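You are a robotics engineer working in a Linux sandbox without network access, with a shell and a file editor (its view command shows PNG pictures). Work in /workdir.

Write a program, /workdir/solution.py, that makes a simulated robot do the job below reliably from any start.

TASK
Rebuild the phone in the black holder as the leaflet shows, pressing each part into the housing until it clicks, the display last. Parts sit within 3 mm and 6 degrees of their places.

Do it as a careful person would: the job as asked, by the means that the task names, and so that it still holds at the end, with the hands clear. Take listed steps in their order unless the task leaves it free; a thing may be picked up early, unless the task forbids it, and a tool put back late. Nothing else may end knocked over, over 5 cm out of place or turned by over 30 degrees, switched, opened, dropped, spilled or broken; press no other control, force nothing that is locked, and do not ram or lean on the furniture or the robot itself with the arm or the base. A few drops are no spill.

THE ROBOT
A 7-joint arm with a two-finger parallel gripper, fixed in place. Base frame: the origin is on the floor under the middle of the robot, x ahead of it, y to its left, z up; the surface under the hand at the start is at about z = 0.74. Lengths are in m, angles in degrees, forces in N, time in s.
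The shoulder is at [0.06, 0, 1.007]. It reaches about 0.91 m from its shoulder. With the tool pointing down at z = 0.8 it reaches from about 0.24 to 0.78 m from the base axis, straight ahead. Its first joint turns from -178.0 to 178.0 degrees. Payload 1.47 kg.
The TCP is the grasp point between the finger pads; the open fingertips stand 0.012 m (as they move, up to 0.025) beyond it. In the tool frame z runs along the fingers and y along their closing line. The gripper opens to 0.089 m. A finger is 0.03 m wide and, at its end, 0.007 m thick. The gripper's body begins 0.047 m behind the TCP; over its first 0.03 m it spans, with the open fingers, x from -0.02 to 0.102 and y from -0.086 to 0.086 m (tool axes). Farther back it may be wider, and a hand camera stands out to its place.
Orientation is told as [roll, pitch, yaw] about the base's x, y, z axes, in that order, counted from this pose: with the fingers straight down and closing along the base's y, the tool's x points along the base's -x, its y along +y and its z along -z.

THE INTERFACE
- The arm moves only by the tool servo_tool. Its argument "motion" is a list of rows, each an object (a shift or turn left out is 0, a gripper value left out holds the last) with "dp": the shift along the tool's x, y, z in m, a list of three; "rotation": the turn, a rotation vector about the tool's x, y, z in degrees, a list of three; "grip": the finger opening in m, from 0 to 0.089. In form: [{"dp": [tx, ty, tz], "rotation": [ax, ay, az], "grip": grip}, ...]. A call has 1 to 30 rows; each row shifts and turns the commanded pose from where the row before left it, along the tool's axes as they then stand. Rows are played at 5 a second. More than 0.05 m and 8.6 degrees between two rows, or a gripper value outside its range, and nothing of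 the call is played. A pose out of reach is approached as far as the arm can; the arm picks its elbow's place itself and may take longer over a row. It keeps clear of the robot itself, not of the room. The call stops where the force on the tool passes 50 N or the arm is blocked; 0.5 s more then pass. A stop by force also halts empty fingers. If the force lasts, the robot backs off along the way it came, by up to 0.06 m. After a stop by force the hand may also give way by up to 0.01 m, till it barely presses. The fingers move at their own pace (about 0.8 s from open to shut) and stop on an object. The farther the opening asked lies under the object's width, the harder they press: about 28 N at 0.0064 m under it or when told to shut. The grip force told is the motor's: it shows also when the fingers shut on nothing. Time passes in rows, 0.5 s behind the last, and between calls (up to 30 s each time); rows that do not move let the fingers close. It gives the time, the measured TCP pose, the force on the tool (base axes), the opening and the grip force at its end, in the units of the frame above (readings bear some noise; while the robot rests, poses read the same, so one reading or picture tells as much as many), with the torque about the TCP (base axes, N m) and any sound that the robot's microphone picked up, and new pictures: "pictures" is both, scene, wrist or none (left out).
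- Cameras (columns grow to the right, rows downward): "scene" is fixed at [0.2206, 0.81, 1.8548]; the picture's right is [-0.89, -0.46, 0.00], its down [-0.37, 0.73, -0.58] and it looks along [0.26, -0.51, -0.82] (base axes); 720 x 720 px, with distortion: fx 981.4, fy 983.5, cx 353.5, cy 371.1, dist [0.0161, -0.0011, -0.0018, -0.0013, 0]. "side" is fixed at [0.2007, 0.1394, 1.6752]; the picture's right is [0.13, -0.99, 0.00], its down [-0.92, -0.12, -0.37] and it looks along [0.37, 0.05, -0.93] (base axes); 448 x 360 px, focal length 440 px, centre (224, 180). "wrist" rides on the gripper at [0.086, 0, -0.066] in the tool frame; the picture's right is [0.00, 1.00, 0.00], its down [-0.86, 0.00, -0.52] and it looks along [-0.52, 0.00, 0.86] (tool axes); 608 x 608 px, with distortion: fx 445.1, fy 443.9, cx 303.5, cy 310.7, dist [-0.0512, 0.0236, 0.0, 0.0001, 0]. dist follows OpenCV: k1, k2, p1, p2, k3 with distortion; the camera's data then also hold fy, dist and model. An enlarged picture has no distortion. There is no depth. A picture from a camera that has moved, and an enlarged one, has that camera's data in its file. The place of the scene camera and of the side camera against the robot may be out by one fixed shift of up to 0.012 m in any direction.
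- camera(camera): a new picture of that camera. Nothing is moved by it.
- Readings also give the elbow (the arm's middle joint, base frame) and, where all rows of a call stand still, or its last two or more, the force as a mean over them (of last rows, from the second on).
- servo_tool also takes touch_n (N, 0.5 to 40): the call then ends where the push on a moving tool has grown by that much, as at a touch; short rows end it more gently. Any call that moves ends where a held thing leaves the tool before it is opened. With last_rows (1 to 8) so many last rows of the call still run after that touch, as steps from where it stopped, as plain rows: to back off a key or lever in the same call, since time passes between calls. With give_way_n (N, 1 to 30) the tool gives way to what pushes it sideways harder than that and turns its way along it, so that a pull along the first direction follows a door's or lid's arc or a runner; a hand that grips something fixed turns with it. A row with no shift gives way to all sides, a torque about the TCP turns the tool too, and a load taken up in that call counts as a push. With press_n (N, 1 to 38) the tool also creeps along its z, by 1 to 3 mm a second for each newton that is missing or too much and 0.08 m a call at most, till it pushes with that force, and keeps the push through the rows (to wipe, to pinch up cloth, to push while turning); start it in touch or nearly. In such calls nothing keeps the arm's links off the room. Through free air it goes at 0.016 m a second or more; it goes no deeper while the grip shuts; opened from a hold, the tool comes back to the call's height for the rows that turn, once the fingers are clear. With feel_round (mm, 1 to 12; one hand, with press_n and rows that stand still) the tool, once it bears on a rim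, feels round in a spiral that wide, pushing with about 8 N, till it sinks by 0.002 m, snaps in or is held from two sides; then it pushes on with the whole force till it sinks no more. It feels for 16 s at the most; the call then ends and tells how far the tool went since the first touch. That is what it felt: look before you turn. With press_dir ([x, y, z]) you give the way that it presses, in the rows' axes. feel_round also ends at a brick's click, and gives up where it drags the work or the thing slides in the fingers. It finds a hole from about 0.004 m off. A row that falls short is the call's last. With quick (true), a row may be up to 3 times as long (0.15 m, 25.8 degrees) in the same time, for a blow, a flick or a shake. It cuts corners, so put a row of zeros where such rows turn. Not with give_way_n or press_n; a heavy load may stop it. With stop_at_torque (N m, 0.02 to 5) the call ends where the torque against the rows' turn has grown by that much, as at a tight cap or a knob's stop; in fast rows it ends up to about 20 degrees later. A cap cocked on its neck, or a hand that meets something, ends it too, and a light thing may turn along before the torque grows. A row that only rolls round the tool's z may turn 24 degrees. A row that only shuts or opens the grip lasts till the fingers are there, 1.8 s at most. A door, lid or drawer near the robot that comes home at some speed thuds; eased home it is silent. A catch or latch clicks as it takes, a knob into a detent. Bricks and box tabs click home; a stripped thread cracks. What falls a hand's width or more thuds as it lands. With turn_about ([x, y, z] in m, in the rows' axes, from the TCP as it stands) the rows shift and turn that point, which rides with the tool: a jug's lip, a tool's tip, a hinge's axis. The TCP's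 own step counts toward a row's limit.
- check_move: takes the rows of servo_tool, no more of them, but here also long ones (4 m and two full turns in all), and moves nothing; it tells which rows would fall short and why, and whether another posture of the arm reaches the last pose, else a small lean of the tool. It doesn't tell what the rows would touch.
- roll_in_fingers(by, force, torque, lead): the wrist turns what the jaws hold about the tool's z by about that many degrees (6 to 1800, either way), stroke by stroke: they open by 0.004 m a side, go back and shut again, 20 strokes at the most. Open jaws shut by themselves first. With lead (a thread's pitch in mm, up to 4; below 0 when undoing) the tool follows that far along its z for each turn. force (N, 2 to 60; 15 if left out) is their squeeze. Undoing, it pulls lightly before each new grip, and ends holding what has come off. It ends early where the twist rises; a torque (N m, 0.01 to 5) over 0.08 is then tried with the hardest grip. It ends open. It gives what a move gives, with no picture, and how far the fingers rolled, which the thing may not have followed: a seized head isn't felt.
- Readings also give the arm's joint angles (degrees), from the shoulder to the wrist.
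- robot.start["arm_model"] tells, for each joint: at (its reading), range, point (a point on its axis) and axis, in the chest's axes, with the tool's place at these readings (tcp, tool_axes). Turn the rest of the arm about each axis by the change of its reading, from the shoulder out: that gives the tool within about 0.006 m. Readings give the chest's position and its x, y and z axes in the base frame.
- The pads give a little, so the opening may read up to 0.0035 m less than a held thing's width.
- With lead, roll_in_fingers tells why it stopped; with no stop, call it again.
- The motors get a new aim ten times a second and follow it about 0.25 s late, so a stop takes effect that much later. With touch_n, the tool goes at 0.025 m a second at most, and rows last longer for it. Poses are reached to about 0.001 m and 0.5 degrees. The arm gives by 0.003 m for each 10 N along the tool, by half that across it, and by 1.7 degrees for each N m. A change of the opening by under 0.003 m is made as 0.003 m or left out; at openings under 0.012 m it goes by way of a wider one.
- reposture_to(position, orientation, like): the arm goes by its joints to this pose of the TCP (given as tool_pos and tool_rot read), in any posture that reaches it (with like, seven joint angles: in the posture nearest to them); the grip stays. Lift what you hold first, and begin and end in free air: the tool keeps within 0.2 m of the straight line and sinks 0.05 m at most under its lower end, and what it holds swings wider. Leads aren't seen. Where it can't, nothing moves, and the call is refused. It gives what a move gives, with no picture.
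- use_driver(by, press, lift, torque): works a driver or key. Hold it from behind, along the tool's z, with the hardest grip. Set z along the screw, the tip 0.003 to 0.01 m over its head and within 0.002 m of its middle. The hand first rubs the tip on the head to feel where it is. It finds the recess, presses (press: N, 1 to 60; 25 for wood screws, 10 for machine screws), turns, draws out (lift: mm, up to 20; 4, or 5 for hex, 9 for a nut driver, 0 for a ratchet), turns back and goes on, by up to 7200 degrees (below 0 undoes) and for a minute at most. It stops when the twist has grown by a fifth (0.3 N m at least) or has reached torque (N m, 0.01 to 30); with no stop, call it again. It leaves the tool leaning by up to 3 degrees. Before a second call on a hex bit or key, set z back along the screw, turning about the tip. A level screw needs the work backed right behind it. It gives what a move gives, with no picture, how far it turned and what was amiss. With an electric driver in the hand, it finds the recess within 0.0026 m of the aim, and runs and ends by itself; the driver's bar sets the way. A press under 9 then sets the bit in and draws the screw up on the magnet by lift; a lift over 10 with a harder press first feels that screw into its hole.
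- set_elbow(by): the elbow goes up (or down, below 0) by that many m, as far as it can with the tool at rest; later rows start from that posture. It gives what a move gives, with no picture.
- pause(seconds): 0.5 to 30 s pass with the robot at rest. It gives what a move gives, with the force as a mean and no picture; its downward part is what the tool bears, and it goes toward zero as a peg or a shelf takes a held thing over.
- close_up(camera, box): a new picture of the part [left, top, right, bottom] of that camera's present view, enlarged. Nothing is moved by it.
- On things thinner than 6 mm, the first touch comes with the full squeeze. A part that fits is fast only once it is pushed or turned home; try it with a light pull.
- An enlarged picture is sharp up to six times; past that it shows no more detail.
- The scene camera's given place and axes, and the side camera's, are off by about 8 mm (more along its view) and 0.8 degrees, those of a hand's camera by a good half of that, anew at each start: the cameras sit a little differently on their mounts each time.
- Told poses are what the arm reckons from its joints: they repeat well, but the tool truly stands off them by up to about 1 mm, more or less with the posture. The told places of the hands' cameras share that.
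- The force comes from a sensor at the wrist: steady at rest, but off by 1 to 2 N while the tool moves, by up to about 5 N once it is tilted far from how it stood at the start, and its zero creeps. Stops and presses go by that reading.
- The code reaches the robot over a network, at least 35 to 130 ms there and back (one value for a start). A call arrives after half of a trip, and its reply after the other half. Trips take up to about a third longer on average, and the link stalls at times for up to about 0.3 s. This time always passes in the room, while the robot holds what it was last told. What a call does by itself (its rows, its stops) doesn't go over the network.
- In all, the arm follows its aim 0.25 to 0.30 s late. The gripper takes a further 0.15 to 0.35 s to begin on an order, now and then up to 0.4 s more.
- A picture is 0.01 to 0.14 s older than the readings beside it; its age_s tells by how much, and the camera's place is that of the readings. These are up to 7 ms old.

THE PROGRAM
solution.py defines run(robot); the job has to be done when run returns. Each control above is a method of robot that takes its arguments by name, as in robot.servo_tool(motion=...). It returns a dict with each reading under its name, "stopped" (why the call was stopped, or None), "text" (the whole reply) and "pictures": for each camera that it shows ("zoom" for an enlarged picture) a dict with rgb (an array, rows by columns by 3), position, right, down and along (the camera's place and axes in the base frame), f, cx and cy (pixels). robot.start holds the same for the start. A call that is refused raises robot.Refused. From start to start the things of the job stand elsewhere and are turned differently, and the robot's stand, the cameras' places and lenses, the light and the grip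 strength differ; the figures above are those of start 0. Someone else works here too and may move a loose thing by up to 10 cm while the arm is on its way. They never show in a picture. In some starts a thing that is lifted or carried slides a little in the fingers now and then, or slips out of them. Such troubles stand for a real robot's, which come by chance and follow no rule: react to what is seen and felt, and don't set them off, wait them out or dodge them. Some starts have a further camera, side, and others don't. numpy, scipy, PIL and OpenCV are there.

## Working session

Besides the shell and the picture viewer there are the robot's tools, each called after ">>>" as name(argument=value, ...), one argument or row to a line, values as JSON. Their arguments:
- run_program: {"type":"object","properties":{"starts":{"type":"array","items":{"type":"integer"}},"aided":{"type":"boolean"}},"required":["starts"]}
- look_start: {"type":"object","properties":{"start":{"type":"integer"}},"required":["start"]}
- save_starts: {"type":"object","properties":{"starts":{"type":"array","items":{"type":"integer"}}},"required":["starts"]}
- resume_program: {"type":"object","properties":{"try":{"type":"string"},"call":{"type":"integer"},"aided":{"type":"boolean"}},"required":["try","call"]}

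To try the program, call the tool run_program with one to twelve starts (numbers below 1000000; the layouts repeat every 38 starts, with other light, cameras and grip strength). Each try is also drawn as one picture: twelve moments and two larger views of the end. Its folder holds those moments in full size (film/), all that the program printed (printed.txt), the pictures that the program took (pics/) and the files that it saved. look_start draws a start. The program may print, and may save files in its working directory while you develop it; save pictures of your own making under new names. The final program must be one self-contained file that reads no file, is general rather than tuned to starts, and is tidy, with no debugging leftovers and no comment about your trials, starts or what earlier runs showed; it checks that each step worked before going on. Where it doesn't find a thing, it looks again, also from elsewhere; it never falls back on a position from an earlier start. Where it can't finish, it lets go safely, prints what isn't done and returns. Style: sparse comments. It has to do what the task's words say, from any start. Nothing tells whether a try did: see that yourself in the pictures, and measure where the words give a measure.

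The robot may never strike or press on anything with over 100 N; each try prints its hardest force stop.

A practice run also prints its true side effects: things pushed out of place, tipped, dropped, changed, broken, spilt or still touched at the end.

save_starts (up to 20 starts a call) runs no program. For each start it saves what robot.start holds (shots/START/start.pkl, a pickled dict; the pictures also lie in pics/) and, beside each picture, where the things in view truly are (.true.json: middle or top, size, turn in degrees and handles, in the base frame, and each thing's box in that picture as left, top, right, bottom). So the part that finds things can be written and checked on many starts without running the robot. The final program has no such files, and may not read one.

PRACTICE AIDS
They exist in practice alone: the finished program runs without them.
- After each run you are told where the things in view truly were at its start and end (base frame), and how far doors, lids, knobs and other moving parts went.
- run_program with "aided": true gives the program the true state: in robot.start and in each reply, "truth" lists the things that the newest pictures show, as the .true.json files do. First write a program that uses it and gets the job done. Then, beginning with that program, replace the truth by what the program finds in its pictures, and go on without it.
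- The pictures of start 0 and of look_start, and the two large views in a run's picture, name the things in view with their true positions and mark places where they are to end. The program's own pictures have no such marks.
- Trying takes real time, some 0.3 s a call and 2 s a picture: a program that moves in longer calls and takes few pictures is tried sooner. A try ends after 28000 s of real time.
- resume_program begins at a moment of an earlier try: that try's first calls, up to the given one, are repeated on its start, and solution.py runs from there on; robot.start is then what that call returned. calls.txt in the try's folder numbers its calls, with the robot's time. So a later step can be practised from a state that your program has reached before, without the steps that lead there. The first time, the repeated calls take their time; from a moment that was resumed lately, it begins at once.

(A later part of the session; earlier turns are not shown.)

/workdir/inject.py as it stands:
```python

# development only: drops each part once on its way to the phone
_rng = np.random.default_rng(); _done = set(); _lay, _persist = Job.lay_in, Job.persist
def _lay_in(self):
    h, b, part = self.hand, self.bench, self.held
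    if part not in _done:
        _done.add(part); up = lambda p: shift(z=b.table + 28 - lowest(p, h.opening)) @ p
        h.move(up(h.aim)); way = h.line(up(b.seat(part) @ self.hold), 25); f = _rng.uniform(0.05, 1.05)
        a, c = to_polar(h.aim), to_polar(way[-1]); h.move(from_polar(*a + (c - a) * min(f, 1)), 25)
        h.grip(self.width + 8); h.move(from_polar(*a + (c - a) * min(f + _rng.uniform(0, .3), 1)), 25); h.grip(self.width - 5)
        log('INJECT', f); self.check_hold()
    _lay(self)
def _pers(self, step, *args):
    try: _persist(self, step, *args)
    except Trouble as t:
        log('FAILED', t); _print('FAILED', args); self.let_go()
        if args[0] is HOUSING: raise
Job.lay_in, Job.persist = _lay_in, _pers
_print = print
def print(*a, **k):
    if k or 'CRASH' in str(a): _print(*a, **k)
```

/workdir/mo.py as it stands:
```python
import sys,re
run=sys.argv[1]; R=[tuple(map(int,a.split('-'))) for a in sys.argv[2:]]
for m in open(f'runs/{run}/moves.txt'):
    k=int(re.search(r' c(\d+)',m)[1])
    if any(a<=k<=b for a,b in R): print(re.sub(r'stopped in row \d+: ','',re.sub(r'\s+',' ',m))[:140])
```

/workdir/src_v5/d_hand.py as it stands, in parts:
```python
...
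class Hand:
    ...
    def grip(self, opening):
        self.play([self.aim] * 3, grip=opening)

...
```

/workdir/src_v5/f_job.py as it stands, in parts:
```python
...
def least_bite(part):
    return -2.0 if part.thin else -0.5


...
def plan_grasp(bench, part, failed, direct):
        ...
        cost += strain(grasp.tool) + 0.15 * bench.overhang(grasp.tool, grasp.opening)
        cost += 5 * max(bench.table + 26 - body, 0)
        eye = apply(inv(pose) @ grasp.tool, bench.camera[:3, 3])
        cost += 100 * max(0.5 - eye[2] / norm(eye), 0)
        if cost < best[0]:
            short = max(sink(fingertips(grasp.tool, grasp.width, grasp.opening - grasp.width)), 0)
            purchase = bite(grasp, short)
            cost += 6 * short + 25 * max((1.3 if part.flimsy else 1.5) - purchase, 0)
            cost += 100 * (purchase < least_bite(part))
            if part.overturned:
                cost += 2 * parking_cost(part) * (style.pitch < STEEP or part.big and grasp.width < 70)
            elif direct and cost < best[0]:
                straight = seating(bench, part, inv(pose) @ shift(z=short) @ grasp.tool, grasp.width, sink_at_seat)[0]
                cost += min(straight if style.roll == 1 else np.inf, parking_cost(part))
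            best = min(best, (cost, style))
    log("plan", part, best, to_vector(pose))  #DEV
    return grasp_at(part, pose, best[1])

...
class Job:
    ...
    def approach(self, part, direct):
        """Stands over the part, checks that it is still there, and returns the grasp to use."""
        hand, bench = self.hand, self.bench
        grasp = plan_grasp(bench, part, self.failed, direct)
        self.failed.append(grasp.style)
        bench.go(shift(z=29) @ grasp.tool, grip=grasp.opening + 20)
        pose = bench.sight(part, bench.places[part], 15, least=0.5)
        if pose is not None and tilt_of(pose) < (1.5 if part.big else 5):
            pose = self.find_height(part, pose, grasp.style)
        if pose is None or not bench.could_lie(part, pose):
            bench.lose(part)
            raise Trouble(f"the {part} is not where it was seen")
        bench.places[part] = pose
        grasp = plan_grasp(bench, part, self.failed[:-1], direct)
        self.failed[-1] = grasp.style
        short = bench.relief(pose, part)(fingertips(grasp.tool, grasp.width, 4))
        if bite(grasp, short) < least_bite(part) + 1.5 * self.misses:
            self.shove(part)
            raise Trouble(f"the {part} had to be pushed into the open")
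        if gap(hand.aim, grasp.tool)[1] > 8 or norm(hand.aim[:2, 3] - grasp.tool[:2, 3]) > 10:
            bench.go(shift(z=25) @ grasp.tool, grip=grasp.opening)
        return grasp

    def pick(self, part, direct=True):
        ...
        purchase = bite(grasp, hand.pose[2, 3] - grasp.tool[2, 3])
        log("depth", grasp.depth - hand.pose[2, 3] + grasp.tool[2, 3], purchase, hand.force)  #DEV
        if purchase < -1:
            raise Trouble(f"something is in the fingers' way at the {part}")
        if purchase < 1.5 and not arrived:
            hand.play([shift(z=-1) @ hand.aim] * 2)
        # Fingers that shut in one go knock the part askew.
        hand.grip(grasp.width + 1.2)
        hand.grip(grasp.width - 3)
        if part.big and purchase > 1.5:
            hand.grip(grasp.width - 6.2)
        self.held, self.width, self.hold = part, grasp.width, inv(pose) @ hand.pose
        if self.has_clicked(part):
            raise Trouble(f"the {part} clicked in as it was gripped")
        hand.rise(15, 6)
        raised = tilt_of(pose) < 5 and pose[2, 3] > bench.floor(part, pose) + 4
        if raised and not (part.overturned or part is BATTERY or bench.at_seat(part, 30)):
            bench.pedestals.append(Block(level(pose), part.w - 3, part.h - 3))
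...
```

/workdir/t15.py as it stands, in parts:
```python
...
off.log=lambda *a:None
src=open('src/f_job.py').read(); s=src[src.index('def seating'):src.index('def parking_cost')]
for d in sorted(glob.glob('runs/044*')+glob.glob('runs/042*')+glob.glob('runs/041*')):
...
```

>>> run_program(
  starts=[66,42,47,48,54],
)

```text
start 66: the program ran to its end; ended at 1293 s after 993 calls; force stops 0; side effects: none; picture: runs/049_start66/film.png
truly, at the start (base frame, m): phone housing middle [0.712, 0.338, 0.755], turned -58.0 degrees; main board middle [0.64, 0.475, 0.754], turned -58.0 degrees; flat battery middle [0.626, 0.501, 0.751], turned 110.0 degrees; main camera middle [0.718, -0.121, 0.754], turned -91.0 degrees; earpiece middle [0.648, -0.112, 0.754], turned -101.0 degrees; selfie camera middle [0.71, -0.176, 0.754], turned -102.0 degrees; loudspeaker middle [0.574, -0.022, 0.754], turned -92.0 degrees; charging module middle [0.565, -0.092, 0.754], turned -103.0 degrees; vibration motor middle [0.641, -0.167, 0.754], turned -97.0 degrees; shield can middle [0.608, 0.267, 0.753], turned -56.0 degrees; display link middle [0.581, 0.315, 0.753], turned -65.0 degrees; link cover middle [0.554, 0.363, 0.752], turned -57.0 degrees; motor bracket middle [0.524, 0.415, 0.752], turned -64.0 degrees; display panel middle [0.698, -0.036, 0.752], turned -99.0 degrees
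truly, at the end (base frame, m): phone housing middle [0.712, 0.338, 0.755], turned -58.0 degrees; main board middle [0.64, 0.475, 0.754], turned -58.0 degrees; flat battery middle [0.459, 0.14, 0.742], turned -75.0 degrees; main camera middle [0.718, -0.121, 0.754], turned -91.0 degrees; earpiece middle [0.648, -0.112, 0.754], turned -101.0 degrees; selfie camera middle [0.71, -0.176, 0.754], turned -102.0 degrees; loudspeaker middle [0.574, -0.022, 0.754], turned -92.0 degrees; charging module middle [0.565, -0.092, 0.754], turned -103.0 degrees; vibration motor middle [0.641, -0.167, 0.754], turned -97.0 degrees; shield can middle [0.608, 0.267, 0.753], turned -56.0 degrees; display link middle [0.458, -0.019, 0.744], turned -90.0 degrees; link cover middle [0.478, 0.059, 0.74], turned -85.0 degrees; motor bracket middle [0.463, 0.217, 0.74], turned -85.0 degrees; display panel middle [0.698, -0.036, 0.752], turned -99.0 degrees; large parts board middle [0.636, 0.381, 0.746], turned -60.0 degrees; phone clip middle [0.566, 0.588, 0.788], turned -90.0 degrees

start 42: the program ran to its end; ended at 1087 s after 812 calls; force stops 0; side effects: none; picture: runs/049_start42/film.png
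truly, at the start (base frame, m): phone housing middle [0.647, 0.33, 0.755], turned -72.0 degrees; main board middle [0.609, 0.481, 0.754], turned -72.0 degrees; flat battery middle [0.731, 0.545, 0.742], turned -159.0 degrees; main camera middle [0.549, -0.039, 0.754], turned -116.0 degrees; earpiece middle [0.49, -0.002, 0.754], turned -126.0 degrees; selfie camera middle [0.52, -0.086, 0.754], turned -127.0 degrees; loudspeaker middle [0.46, 0.111, 0.754], turned -117.0 degrees; charging module middle [0.423, 0.052, 0.754], turned -128.0 degrees; vibration motor middle [0.46, -0.048, 0.754], turned -122.0 degrees; shield can middle [0.53, 0.286, 0.753], turned -70.0 degrees; display link middle [0.515, 0.339, 0.753], turned -79.0 degrees; link cover middle [0.499, 0.391, 0.752], turned -71.0 degrees; motor bracket middle [0.483, 0.449, 0.752], turned -78.0 degrees; display panel middle [0.567, 0.046, 0.752], turned -124.0 degrees
truly, at the end (base frame, m): phone housing middle [0.647, 0.33, 0.755], turned -72.0 degrees; main board middle [0.609, 0.481, 0.754], turned -72.0 degrees; flat battery middle [0.731, 0.545, 0.742], turned -159.0 degrees; main camera middle [0.549, -0.039, 0.754], turned -116.0 degrees; earpiece middle [0.49, -0.002, 0.754], turned -126.0 degrees; selfie camera middle [0.52, -0.086, 0.754], turned -127.0 degrees; loudspeaker middle [0.46, 0.111, 0.754], turned -117.0 degrees; charging module middle [0.423, 0.052, 0.754], turned -128.0 degrees; vibration motor middle [0.46, -0.048, 0.754], turned -122.0 degrees; shield can middle [0.53, 0.286, 0.753], turned -70.0 degrees; display link middle [0.407, 0.334, 0.741], turned -95.0 degrees; link cover middle [0.405, 0.249, 0.74], turned -88.0 degrees; motor bracket middle [0.375, 0.197,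 0.74], turned -92.0 degrees; display panel middle [0.567, 0.046, 0.752], turned -124.0 degrees; large parts board middle [0.583, 0.39, 0.746], turned -74.0 degrees; phone clip middle [0.516, 0.638, 0.788], turned -90.0 degrees

start 47: the program ran to its end; ended at 1195 s after 861 calls; force stops 0; side effects: none; picture: runs/049_start47/film.png
truly, at the start (base frame, m): phone housing middle [0.711, 0.354, 0.755], turned -79.0 degrees; main board middle [0.692, 0.507, 0.754], turned -79.0 degrees; flat battery middle [0.548, 0.417, 0.751], turned -98.0 degrees; main camera middle [0.706, -0.042, 0.754], turned -89.0 degrees; earpiece middle [0.636, -0.036, 0.754], turned -99.0 degrees; selfie camera middle [0.701, -0.097, 0.754], turned -100.0 degrees; loudspeaker middle [0.558, 0.051, 0.754], turned -90.0 degrees; charging module middle [0.552, -0.019, 0.754], turned -101.0 degrees; vibration motor middle [0.632, -0.091, 0.754], turned -95.0 degrees; shield can middle [0.589, 0.324, 0.753], turned -77.0 degrees; display link middle [0.581, 0.379, 0.753], turned -86.0 degrees; link cover middle [0.573, 0.433, 0.753], turned -80.0 degrees; motor bracket middle [0.563, 0.492, 0.752], turned -85.0 degrees; display panel middle [0.683, 0.042, 0.752], turned -97.0 degrees; large parts board middle [0.655, 0.421, 0.746], turned -81.0 degrees; small parts board middle [0.633, -0.016, 0.746], turned -95.0 degrees
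truly, at the end (base frame, m): phone housing middle [0.711, 0.354, 0.755], turned -79.0 degrees; main board middle [0.692, 0.507, 0.754], turned -79.0 degrees; flat battery middle [0.461, 0.149, 0.742], turned -90.0 degrees; main camera middle [0.706, -0.042, 0.754], turned -89.0 degrees; earpiece middle [0.636, -0.036, 0.754], turned -99.0 degrees; selfie camera middle [0.701, -0.097, 0.754], turned -100.0 degrees; loudspeaker middle [0.558, 0.051, 0.754], turned -90.0 degrees; charging module middle [0.552, -0.019, 0.754], turned -101.0 degrees; vibration motor middle [0.632, -0.091, 0.754], turned -95.0 degrees; shield can middle [0.589, 0.324, 0.753], turned -77.0 degrees; display link middle [0.472, 0.257, 0.742], turned -99.0 degrees; link cover middle [0.471, 0.256, 0.74], turned -91.0 degrees; motor bracket middle [0.458, 0.079, 0.74], turned -135.0 degrees; display panel middle [0.683, 0.042, 0.752], turned -97.0 degrees; large parts board middle [0.655, 0.421, 0.746], turned -81.0 degrees; small parts board middle [0.633, -0.016, 0.746], turned -95.0 degrees

start 48: the program ran to its end; ended at 1121 s after 824 calls; force stops 1, the hardest at 50 N; side effects: none; picture: runs/049_start48/film.png
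truly, at the start (base frame, m): phone housing middle [0.713, 0.057, 0.755], turned -90.0 degrees; main board middle [0.723, 0.211, 0.754], turned -90.0 degrees; flat battery middle [0.609, 0.293, 0.744], turned 7.0 degrees; main camera middle [0.637, -0.302, 0.754], turned -93.0 degrees; earpiece middle [0.568, -0.291, 0.754], turned -103.0 degrees; selfie camera middle [0.628, -0.356, 0.754], turned -104.0 degrees; loudspeaker middle [0.497, -0.198, 0.754], turned -94.0 degrees; charging module middle [0.486, -0.267, 0.754], turned -105.0 degrees; vibration motor middle [0.559, -0.345, 0.754], turned -99.0 degrees; shield can middle [0.587, 0.05, 0.753], turned -88.0 degrees; display link middle [0.589, 0.105, 0.753], turned -97.0 degrees; link cover middle [0.591, 0.16, 0.752], turned -89.0 degrees; motor bracket middle [0.593, 0.22, 0.752], turned -96.0 degrees; display panel middle [0.621, -0.216, 0.752], turned -101.0 degrees; large parts board middle [0.67, 0.133, 0.746], turned -92.0 degrees; phone clip middle [0.566, 0.388, 0.788], turned -90.0 degrees
truly, at the end (base frame, m): phone housing middle [0.713, 0.057, 0.755], turned -90.0 degrees; main board middle [0.723, 0.211, 0.754], turned -90.0 degrees; flat battery middle [0.461, 0.001, 0.742], turned -15.0 degrees; main camera middle [0.637, -0.302, 0.754], turned -93.0 degrees; earpiece middle [0.568, -0.291, 0.754], turned -103.0 degrees; selfie camera middle [0.628, -0.356, 0.754], turned -104.0 degrees; loudspeaker middle [0.497, -0.198, 0.754], turned -94.0 degrees; charging module middle [0.486, -0.267, 0.754], turned -105.0 degrees; vibration motor middle [0.559, -0.345, 0.754], turned -99.0 degrees; shield can middle [0.587, 0.05, 0.753], turned -88.0 degrees; display link middle [0.407,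 -0.164, 0.741], turned -90.0 degrees; link cover middle [0.436, -0.105, 0.74], turned -106.0 degrees; motor bracket middle [0.395, -0.161, 0.74], turned -93.0 degrees; display panel middle [0.621, -0.216, 0.752], turned -101.0 degrees; small parts board middle [0.566, -0.27, 0.746], turned -99.0 degrees; large parts board middle [0.67, 0.133, 0.746], turned -92.0 degrees

start 54: the program ran to its end; ended at 1103 s after 837 calls; force stops 0; side effects: none; picture: runs/049_start54/film.png
truly, at the start (base frame, m): phone housing middle [0.6, 0.392, 0.755], turned -111.0 degrees; main board middle [0.665, 0.533, 0.754], turned -111.0 degrees; flat battery middle [0.418, 0.298, 0.742], turned -82.0 degrees; main camera middle [0.692, -0.004, 0.754], turned -85.0 degrees; earpiece middle [0.622, -0.003, 0.754], turned -95.0 degrees; selfie camera middle [0.691, -0.059, 0.754], turned -96.0 degrees; loudspeaker middle [0.538, 0.078, 0.754], turned -86.0 degrees; charging module middle [0.537, 0.008, 0.754], turned -97.0 degrees; vibration motor middle [0.621, -0.058, 0.754], turned -91.0 degrees; shield can middle [0.481, 0.432, 0.753], turned -109.0 degrees; display link middle [0.503, 0.483, 0.753], turned -118.0 degrees; link cover middle [0.524, 0.533, 0.752], turned -110.0 degrees; motor bracket middle [0.548, 0.589, 0.752], turned -117.0 degrees; display panel middle [0.663, 0.078, 0.752], turned -93.0 degrees; phone clip middle [0.516, 0.688, 0.788], turned -90.0 degrees
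truly, at the end (base frame, m): phone housing middle [0.6, 0.392, 0.755], turned -111.0 degrees; main board middle [0.665, 0.533, 0.754], turned -111.0 degrees; flat battery middle [0.418, 0.298, 0.742], turned -82.0 degrees; main camera middle [0.692, -0.004, 0.754], turned -85.0 degrees; earpiece middle [0.622, -0.003, 0.754], turned -95.0 degrees; selfie camera middle [0.691, -0.059, 0.754], turned -96.0 degrees; loudspeaker middle [0.538, 0.078, 0.754], turned -86.0 degrees; charging module middle [0.537, 0.008, 0.754], turned -97.0 degrees; vibration motor middle [0.621, -0.058, 0.754], turned -91.0 degrees; shield can middle [0.481, 0.432, 0.753], turned -109.0 degrees; display link middle [0.355, 0.224, 0.741], turned -96.0 degrees; link cover middle [0.427, 0.216, 0.74], turned -99.0 degrees; motor bracket middle [0.414, 0.139, 0.74], turned -94.0 degrees; display panel middle [0.663, 0.078, 0.752], turned -93.0 degrees; small parts board middle [0.617, 0.017, 0.746], turned -91.0 degrees; large parts board middle [0.588, 0.479, 0.746], turned -113.0 degrees
```

```bash
cd /workdir && cp final_v5.py solution.py && python t18.py 049 | sed 's/  */ /g'; grep -n -i "force\|blocked" runs/049_start48/moves.txt | grep -v "grown\|touch" | cut -c1-250 | head
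```

```text
runs/049_start66/log.txt [1285 c988 p221] X lost display link Lost('the display link is nowhere to be seen')

296
('link', 'sq')
 (False, '[1.2, 2.0]') 29/39 seen 29 depth 0.94 f [0.4 3.8 4.71 5.66] dw -1.3 p [-0.09 0.36 0.12 -0.03 -0.06 0.01] [1.4 1.71 0.72 2.12 2.61 0.92]
 (False, '[1.2, 3.0]') 25/39 seen 25 depth 0.93 f [0.5 4.1 5.18 5.15] dw -1.5 p [-0.07 0.36 0.01 0.04 -0.15 0.11] [1.64 1.89 3.62 2.42 2.72 1.54]
 (False, '[10.0, 1.3]') 29/39 seen 29 depth 0.98 f [0.3 4.7 4.7 6.14] dw -1.0 p [-0.09 0.39 0.02 0.2 -0.14 0.01] [2.37 1.88 3.32 2.66 2.72 3.11]
 (False, '[10.0, 2.0]') 33/40 seen 32 depth 0.93 f [0.4 3.8 3.8 5.28] dw -1.1 p [-0.08 0.34 0.1 -0.03 -0.14 0. ] [2.68 1.34 3.01 2.73 2.77 1.4 ]
 (False, '[2.0, 1.3]') 33/40 seen 33 depth 1.02 f [0.4 4.55 5.09 5.58] dw -1.0 p [-0.1 0.19 0.11 0.14 -0.06 -0.12] [2.14 1.83 3.15 3.15 1.8 1.38]
 (False, '[4.0, 2.0]') 26/40 seen 25 depth 0.96 f [0.4 3.95 4.64 5.05] dw -1.2 p [ 0. 0.33 0.16 0.25 -0.11 0.01] [1.2 2.44 0.39 3.29 2.35 1.91]
 (True, '[1.2, 2.0]') 6/10 seen 6 depth 1.75 f [0.4 3.25 3.75 4.5 ] dw -0.2 p [-0.36 0.04 -0.12 0.24 0.21 -0.01] [0.96 1.44 0.23 1.03 0.6 4.21]
 (True, '[1.2, 3.0]') 6/10 seen 6 depth 1.78 f [0.2 3.4 3.52 4.74] dw -0.2 p [-0.48 0.45 -0.07 0.14 0.02 -0.32] [0.63 1.51 0.18 1.3 0.99 2.18]
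 (True, '[10.0, 1.3]') 6/10 seen 6 depth 1.8 f [0.4 4.25 4.25 5.94] dw -0.2 p [-0.04 0.69 -0.08 0.18 0.11 -0.25] [0.39 1.39 0.24 1.01 1.01 1.75]
 (True, '[10.0, 2.0]') 6/9 seen 6 depth 1.78 f [0.2 2.6 2.6 3.64] dw -0.2 p [-0.13 0.23 -0.09 0. 0.26 -0.2 ] [0.82 1.09 0.18 0.69 0.68 3.63]
 (True, '[2.0, 1.3]') 4/10 seen 4 depth 1.9 f [0.35 3.65 3.42 4.86] dw -0.2 p [-0.18 0.48 -0.07 -0.04 0.26 -0.54] [1.1 1.3 0.19 0.28 0.61 3.93]
 (True, '[4.0, 2.0]') 6/10 seen 6 depth 1.8 f [0.45 2.95 3.25 3.61] dw -0.2 p [-0.14 0.2 -0.08 0.11 0.27 -0.15] [1.45 2.02 0.18 1.26 0.53 2.64]
('link', 'pitch')
 (False, -18) 50/60 seen 50 depth 1.03 f [0.4 3.55 4.15 5.54] dw -1.3 p [-0.1 0.27 -0.01 0.11 -0.24 0.16] [2.68 1.83 0.84 3.29 2.3 1.04]
 (False, 12) 41/60 seen 41 depth 0.98 f [0.4 3.95 4.73 5.02] dw -1.3 p [ 0.04 0.25 0.12 -0.02 0.29 -0.01] [2.37 1.67 2.77 1.3 2.77 3.11]
 (False, 24) 44/57 seen 42 depth 0.93 f [0.3 4.6 4.8 5.59] dw -1.2 p [-0.15 0.51 0.12 0.04 -0.07 -0.1 ] [0.79 2.44 0.33 2.73 1.42 0.91]
 (False, 48) 40/60 seen 40 depth 0.87 f [0.4 4.95 5.05 7.04] dw -0.7 p [-0.08 0.25 0.16 0.45 -0.41 0.01] [1.64 1.88 3.62 3.15 2.72 1.54]
 (True, 0) 6/29 seen 6 depth 1.88 f [0.3 3.3 3.9 5.28] dw -0.1 p [-0.51 0.12 -0.14 0.12 0.24 -0.19] [1.45 0.54 0.24 0.88 0.51 0.27]
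 (True, 18) 28/30 seen 28 depth 1.67 f [0.4 3.2 3.17 3.49] dw -0.2 p [-0.06 0.46 -0.08 0.09 0.14 -0.27] [0.96 2.02 0.21 1.3 1.01 4.21]
('link', 'pre')
 (False, 1.0) 84/111 seen 83 depth 0.98 f [0.4 2.8 3.1 3.4] dw -1.2 p [-0.08 0.21 0.05 0.12 -0.22 0.01] [1.11 1.8 0.84 2.66 2.61 1.54]
 (False, 2.5) 91/126 seen 90 depth 0.93 f [0.4 5.2 6.4 7.25] dw -1.2 p [-0.07 0.46 0.15 0.08 -0.06 -0.01] [2.68 2.44 3.62 3.29 2.77 3.11]
 (True, 1.0) 19/31 seen 19 depth 1.88 f [0.3 2.5 2.59 3.46] dw -0.2 p [-0.01 0.05 -0.12 0.09 0.15 -0.23] [1.45 1.1 0.24 1.26 1.01 1.01]
 (True, 2.5) 15/28 seen 15 depth 1.7 f [0.3 4.7 5.33 5.96] dw -0.2 p [-0.41 1.09 -0.04 0.21 0.27 -0.18] [1.1 2.02 0.14 1.3 0.99 4.21]
('run',)
 ('049_start42',) 36/60 seen 36 depth 0.67 f [0.3 2.9 3.83 5.01] dw -1.2 p [-0.19 0.08 0.17 0.33 -0.02 -0.08] [2.68 1.88 0.74 3.15 2.06 1.54]
 ('049_start47',) 41/60 seen 41 depth 1.44 f [0.4 4. 4.21 5.53] dw -1.0 p [-0.34 0.25 -0.04 0.12 0.21 -0.02] [1.64 2.02 0.39 3.29 2.03 4.21]
 ('049_start48',) 40/57 seen 40 depth 0.85 f [0.2 4.6 5. 6.34] dw -1.0 p [-0.08 0.7 0.18 0.04 -0.14 0. ] [2.37 1.78 3.62 1.93 2.77 3.63]
 ('049_start54',) 45/60 seen 43 depth 0.9 f [0.6 4.1 4.62 5.6 ] dw -1.2 p [ 0.03 0.36 0. 0.14 -0.11 -0.02] [0.56 1.89 0.54 2.73 1.76 1.75]
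 ('049_start66',) 47/59 seen 47 depth 1.33 f [0.4 3. 3.62 4.01] dw -1.0 p [ 0.01 0.26 -0.07 0. -0.14 0.02] [0.9 2.44 0.74 0.79 1.27 0.92]
14:[34.9 c19] [659.3 -59.6 778.3] tip 754.69 tw 6 F [0.2 0.  0.2] g 0.0 23.0 [-6 39  1 95  0 47 -6]  stopped in row 9: the force on the tool changed by as much as was aske
37:[93.0 c64] [453.4 -26.4 766.6] tip 741.82 tw -101 F [0.1 0.1 0.1] g 31.9 26.9 [ -4   9   0 145   6  26  95]  stopped in row 26: the force on the tool changed by as much as was ask
46:[111.9 c74] [590.  161.  777.1] tip 753.46 tw 74 F [0.2 0.  0.3] g 0.0 21.8 [  4  32  14 108 -11  42 -67]  stopped in row 11: the force on the tool changed by as much as was ask
59:[136.9 c89] [ 420.8 -100.2  765.1] tip 740.6 tw 91 F [0.  0.1 0.2] g 22.9 10.7 [-21   7   6 149  -1  25 -90]  stopped in row 24: the force on the tool changed by as much as was ask
67:[153.0 c98] [ 419.5 -105.5  767.4] tip 740.89 tw -88 F [ 0.  -0.2  0.5] g 33.1 0.1 [-20   7   6 147 -27  29 116]  stopped in row 6: the force on the tool changed by as much as was aske
77:[167.2 c110] [ 420.  -106.5  767.4] tip 740.85 tw -89 F [0.2 0.2 0.2] g 33.1 0.1 [-19   7   6 147 -28  29 117]  stopped in row 5: the force on the tool changed by as much as was aske
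86:[180.5 c121] [ 421.9 -107.2  767.3] tip 740.76 tw -90 F [-0.1  0.1  0.5] g 32.5 0.1 [-19   8   6 146 -27  29 117]  stopped in row 7: the force on the tool changed by as much as was aske
95:[194.2 c131] [ 421.8 -106.3  767.3] tip 740.71 tw -90 F [0.1 0.1 0.4] g 32.5 0.0 [-19   8   6 147 -27  29 117]  stopped in row 7: the force on the tool changed by as much as was aske
104:[206.9 c142] [ 420.4 -106.3  767.3] tip 740.78 tw -90 F [-0.1 -0.1  0.2] g 32.5 0.1 [-18   7   5 147 -27  29 117]  stopped in row 6: the force on the tool changed by as much as was aske
114:[221.9 c154] [ 420.8 -107.2  767.4] tip 740.84 tw -91 F [-0.2  0.   0.5] g 33.1 0.1 [-18   8   5 146 -26  30 118]  stopped in row 7: the force on the tool changed by as much as was aske
```

```bash
cd /workdir && grep -n "stopped" runs/049_start48/moves.txt | grep -v "changed by as much" | cut -c1-250; n=$(grep "stopped" runs/049_start48/moves.txt | grep -v "changed by as much\|left" | head -1 | sed 's/.* c\([0-9]*\)\].*/\1/'); echo $n; python mo.py 049_start48 $((n-10))-$((n+6)); grep -E " c($((n/10-1))|$((n/10))|$((n/10+1))). " runs/049_start48/log.txt | cut -c1-260; tail -12 runs/049_start66/log.txt | cut -c1-200; grep -n "X {" runs/049_start66/log.txt | tail -2 | cut -c1-330
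```

```text
178:[322.4 c229] [ 422.1 -109.5  768.4] tip 741.25 tw 90 F [-2.41  0.89  8.87] g 21.2 0.0 [ -35   21   -4  134   53   62 -154]  stopped in row 3: the held thing left the tool; the commanded pose is 
209:[377.9 c265] [ 434.  -101.9  769.2] tip 741.4 tw -92 F [-1.16  0.72  7.42] g 21.2 0.0 [-16  10  -5 144  36  33  55]  stopped in row 3: the held thing left the tool; the commanded pose is 
352:[608.0 c432] [ 402.6 -157.2  769.6] tip 741.36 tw 116 F [-0.94  0.63  6.51] g 9.9 0.5 [ -19   15  -14  135   31   49 -149]  stopped in row 3: the held thing left the tool; the commanded pose is 
367:[636.2 c451] [ 390.9 -159.8  767.9] tip 740.99 tw -74 F [-3.46  1.09 10.03] g 10.4 2.0 [-88  13  63 149 -48  31 117]  stopped in row 1: the force on the tool passed its limit at 50 N (the 
387:[664.7 c475] [ 390.9 -161.   768.2] tip 741.45 tw -76 F [-0.47  0.79  4.34] g 8.1 0.1 [-86  12  61 149 -46  31 118]  stopped in row 3: the held thing left the tool; the commanded pose is 
431:[732.4 c526] [ 386.2 -167.2  768.4] tip 741.29 tw 108 F [-0.74 -0.23  8.22] g 9.9 0.0 [ -65   26   18  127   32   64 -151]  stopped in row 3: the held thing left the tool; the commanded pose is 
439:[744.7 c535] [ 384.2 -167.   768.1] tip 740.94 tw 108 F [-1.09 -0.05  8.41] g 11.6 2.5 [ -65   26   18  127   32   64 -151]  stopped in row 3: the held thing left the tool; the commanded pose is 
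451
[626.8 c443] [ 389. -162.7 806.8] tip 779.8 tw -74 F [ 0. 0.2 -0.2] g 22.0 0.0 [-87 -7 66 152 -11 29 89] 
[627.8 c444] [ 388.5 -162.9 806.8] tip 779.8 tw -74 F [ 0.2 0.1 -0.1] g 22.0 0.2 [-87 -7 66 152 -11 29 88] 
[629.7 c445] [ 389.1 -162.5 786.1] tip 759.14 tw -74 F [ 0.23 0.1 -0.28] g 22.0 0.0 [-98 6 73 150 -36 30 107] 
[631.3 c446] [ 388.9 -162.7 771.9] tip 745.06 tw -74 F [ 0.15 0.06 -0.16] g 26.1 0.1 [-90 11 65 149 -46 31 115] 
[632.8 c448] [ 389.7 -160.5 767.7] tip 740.72 tw -74 F [-0.72 -0.18 2.06] g 21.5 0.0 [-89 12 63 149 -48 31 117] 
[634.0 c449] [ 389.9 -160.3 767.8] tip 740.85 tw -74 F [-0.1 0.3 0.7] g 22.0 0.1 [-89 12 63 149 -48 31 116] the force on the tool changed by
[635.0 c450] [ 390.2 -160.4 767.6] tip 740.63 tw -74 F [-2.8 0.8 8.1] g 22.3 1.0 [-88 13 63 149 -48 31 117] 
[636.2 c451] [ 390.9 -159.8 767.9] tip 740.99 tw -74 F [-3.46 1.09 10.03] g 10.4 2.0 [-88 13 63 149 -48 31 117] the force on the tool passed
[637.4 c452] [ 391.7 -160.2 784.9] tip 757.99 tw -74 F [ 0.3 0.4 -0.2] g 10.4 1.9 [-94 6 71 150 -37 30 108] 
[638.5 c453] [ 391.8 -160.3 784.9] tip 757.99 tw -74 F [ 0.2 0.2 -0.25] g 10.4 1.9 [-94 6 71 150 -37 30 108] 
[639.9 c455] [ 390.6 -159.5 769.2] tip 742.27 tw -74 F [ 0.5 0.2 -0.1] g 10.4 1.6 [-88 12 63 149 -47 31 116] 
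[641.5 c456] [ 390.6 -159.5 769.3] tip 742.45 tw -74 F [ 0.43 0.19 -0.04] g 26.1 0.1 [-88 12 63 149 -47 31 116] 
[642.8 c457] [ 389.5 -160. 771.8] tip 744.95 tw -74 F [ 0.4 0.24 -0.06] g 26.1 0.2 [-89 11 64 150 -45 30 114] 
[622 c442 p84] sight motor bracket [[0.99, [-0.39, -0.02, -3.74, 0.0, -0.0, -0.28]]]
[622 c442 p84] found motor bracket 0.8 [389.64, -157.69, 736.9, 0.0, -0.0, -100.19]
[631 c447 p85] sight motor bracket [[0.4, [-2.24, 0.63, 0.0, -0.0, 0.0, -0.31]], [0.43, [-2.26, 0.81, 0.0, 0.0, 0.0, 0.52]], [0.43, [-2.26, 0.82, 0.0, 0.0, 0.0, 0.51]]]
[638 c454 p86] sight motor bracket [[0.64, [0.71, 0.17, 0.23, -0.16, 2.77, -1.09]]]
[638 c454 p86] X {'part': 'motor bracket', 'pitch': 12, 'w': 12.0, 'pre': 2.5, 'sq': [10.0, 2.0], 'ok': True, 'depth': -3.2, 'f': [0.7, 8.1, 8.1, 10.03], 'o': [22.3, 10.4, 10.4, 1.9], 'd': [0.79, -0.76, -6.58, -0.2, -0.1, 0.02], 'p': [0.71, 0.17, 0.23, -0.16, 
[643 c458 p87] sight motor bracket [[0.44, [0.26, 0.13, 0.0, -0.0, 0.0, -0.54]], [0.43, [0.25, 0.13, 0.0, -0.0, 0.0, -0.54]], [0.43, [0.24, 0.14, 0.0, -0.0, 0.0, -0.53]]]
[653 c466 p88] sight motor bracket [[0.83, [2.14, 0.38, 2.01, 0.02, 1.23, -1.15]]]
[653 c466 p88] X {'part': 'motor bracket', 'pitch': 12, 'w': 12.0, 'pre': 2.5, 'sq': [2.0, 1.3], 'ok': True, 'depth': -3.1, 'f': [0.4, 7.8, 11.15, 10.16], 'o': [14.5, 11.3, 11.3, 1.8], 'd': [1.5, -0.45, -6.12, 0.1, -0.0, -0.02], 'p': [2.14, 0.38, 2.01, 0.02, 1
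[1280 c975 p210] sight overturned display link [[0.47, [-0.18, -0.87, -0.63, 0.0, 0.0, 0.07]], [0.47, [-0.12, -0.9, -0.79, 0.0, 0.0, 0.01]], [0.47, [2.61, 2.35, 0.39, -0.0, 0.0, -90.2]]]
[1280 c976 p211] sight overturned display link [[0.52, [1.74, 1.71, 1.07, -0.0, 0.0, -4.95]], [0.48, [-1.72, -1.17, 0.16, -0.0, 0.0, -94.84]], [0.47, [1.08, -3.71, 0.25, 0.0, 0.0, -5.22]]]
[1280 c977 p212] sight overturned display link [[0.52, [-1.46, 1.04, 0.11, 0.0, -0.0, 9.71]], [0.48, [1.78, -1.0, -1.03, 0.0, 0.0, -80.04]], [0.5, [-1.41, 1.13, 0.52, 0.0, -0.0, 9.74]]]
[1280 c978 p213] sight overturned display link [[0.48, [-0.93, 3.72, 0.45, 0.0, -0.0, -10.1]], [0.5, [1.48, 0.81, -0.2, 0.0, -0.0, 79.92]], [0.5, [-0.9, 3.77, 0.68, -0.0, -0.0, -10.25]]]
[1280 c979 p214] sight overturned display link [[0.47, [1.59, -1.62, 0.36, 0.0, -0.0, 9.87]], [0.47, [-1.89, 0.78, 0.25, 0.0, 0.0, -79.9]], [0.52, [0.69, 3.57, 0.39, -0.0, 0.0, 10.02]]]
[1285 c983 p216] sight display link [[0.16, [-0.0, -0.06, 0.02, 0.0, -0.0, -2.88]]]
[1285 c984 p217] sight display link [[0.16, [-0.01, 0.12, -0.03, -0.0, 0.0, 2.69]]]
[1285 c985 p218] sight display link [[0.11, [-1.87, -0.78, 0.12, 0.0, 0.0, 3.97]]]
[1285 c986 p219] sight display link [[0.17, [0.42, 0.41, -0.28, -0.0, -0.0, -0.85]]]
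[1285 c987 p220] sight display link [[0.15, [-0.04, -0.6, -0.21, -0.0, 0.0, -0.52]]]
[1285 c988 p221] sight display link [[0.13, [-0.17, 0.3, -0.06, -0.0, -0.0, -5.58]]]
[1285 c988 p221] X lost display link Lost('the display link is nowhere to be seen')
235:[1181 c870 p150] X {'part': 'display link', 'pitch': 0, 'w': 9.0, 'pre': 2.5, 'sq': [2.0, 1.3], 'ok': False, 'depth': 2.05, 'f': [0.3, 4.7, 4.69, 6.12], 'o': [10.7, 7.2, 6.7, 0.0], 'd': [-0.18, -0.45, -0.85, 0.1, 0.1, -0.16], 'p': None}
237:[1194 c880 p151] X {'part': 'display link', 'pitch': 0, 'w': 9.0, 'pre': 2.5, 'sq': [4.0, 2.0], 'ok': False, 'depth': 2.25, 'f': [0.2, 4.5, 4.46, 3.61], 'o': [13.3, 6.7, 6.7, 0.1], 'd': [-0.28, -1.8, -1.05, 0.2, -0.1, 0.04], 'p': None}
```

```bash
cd /workdir && python - <<'E'
p='src/f_job.py'; s=open(p).read()
def rep(a,b):
    global s
    assert s.count(a)==1,a; s=s.replace(a,b)
rep("""            cost += 100 * (purchase < least_bite(part))
""","""            # Upright fingers slide off what they barely reach.
            cost += 100 * (purchase < least_bite(part)) + 100 * (purchase < 0.7 and abs(grasp.slant) < np.radians(10))
""")
rep("least_bite(part) + 1.5 * self.misses:","least_bite(part) + (0.5 if part.flimsy else 1.5) * self.misses:")
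rep("""        hand.grip(grasp.width - 3)
""","""        hand.grip(grasp.width - (2 if part.flimsy and purchase < 0.7 else 3))
""")
open(p,'w').write(s)
E
python build.py exp=inject.py
```

```text
(no output)
```

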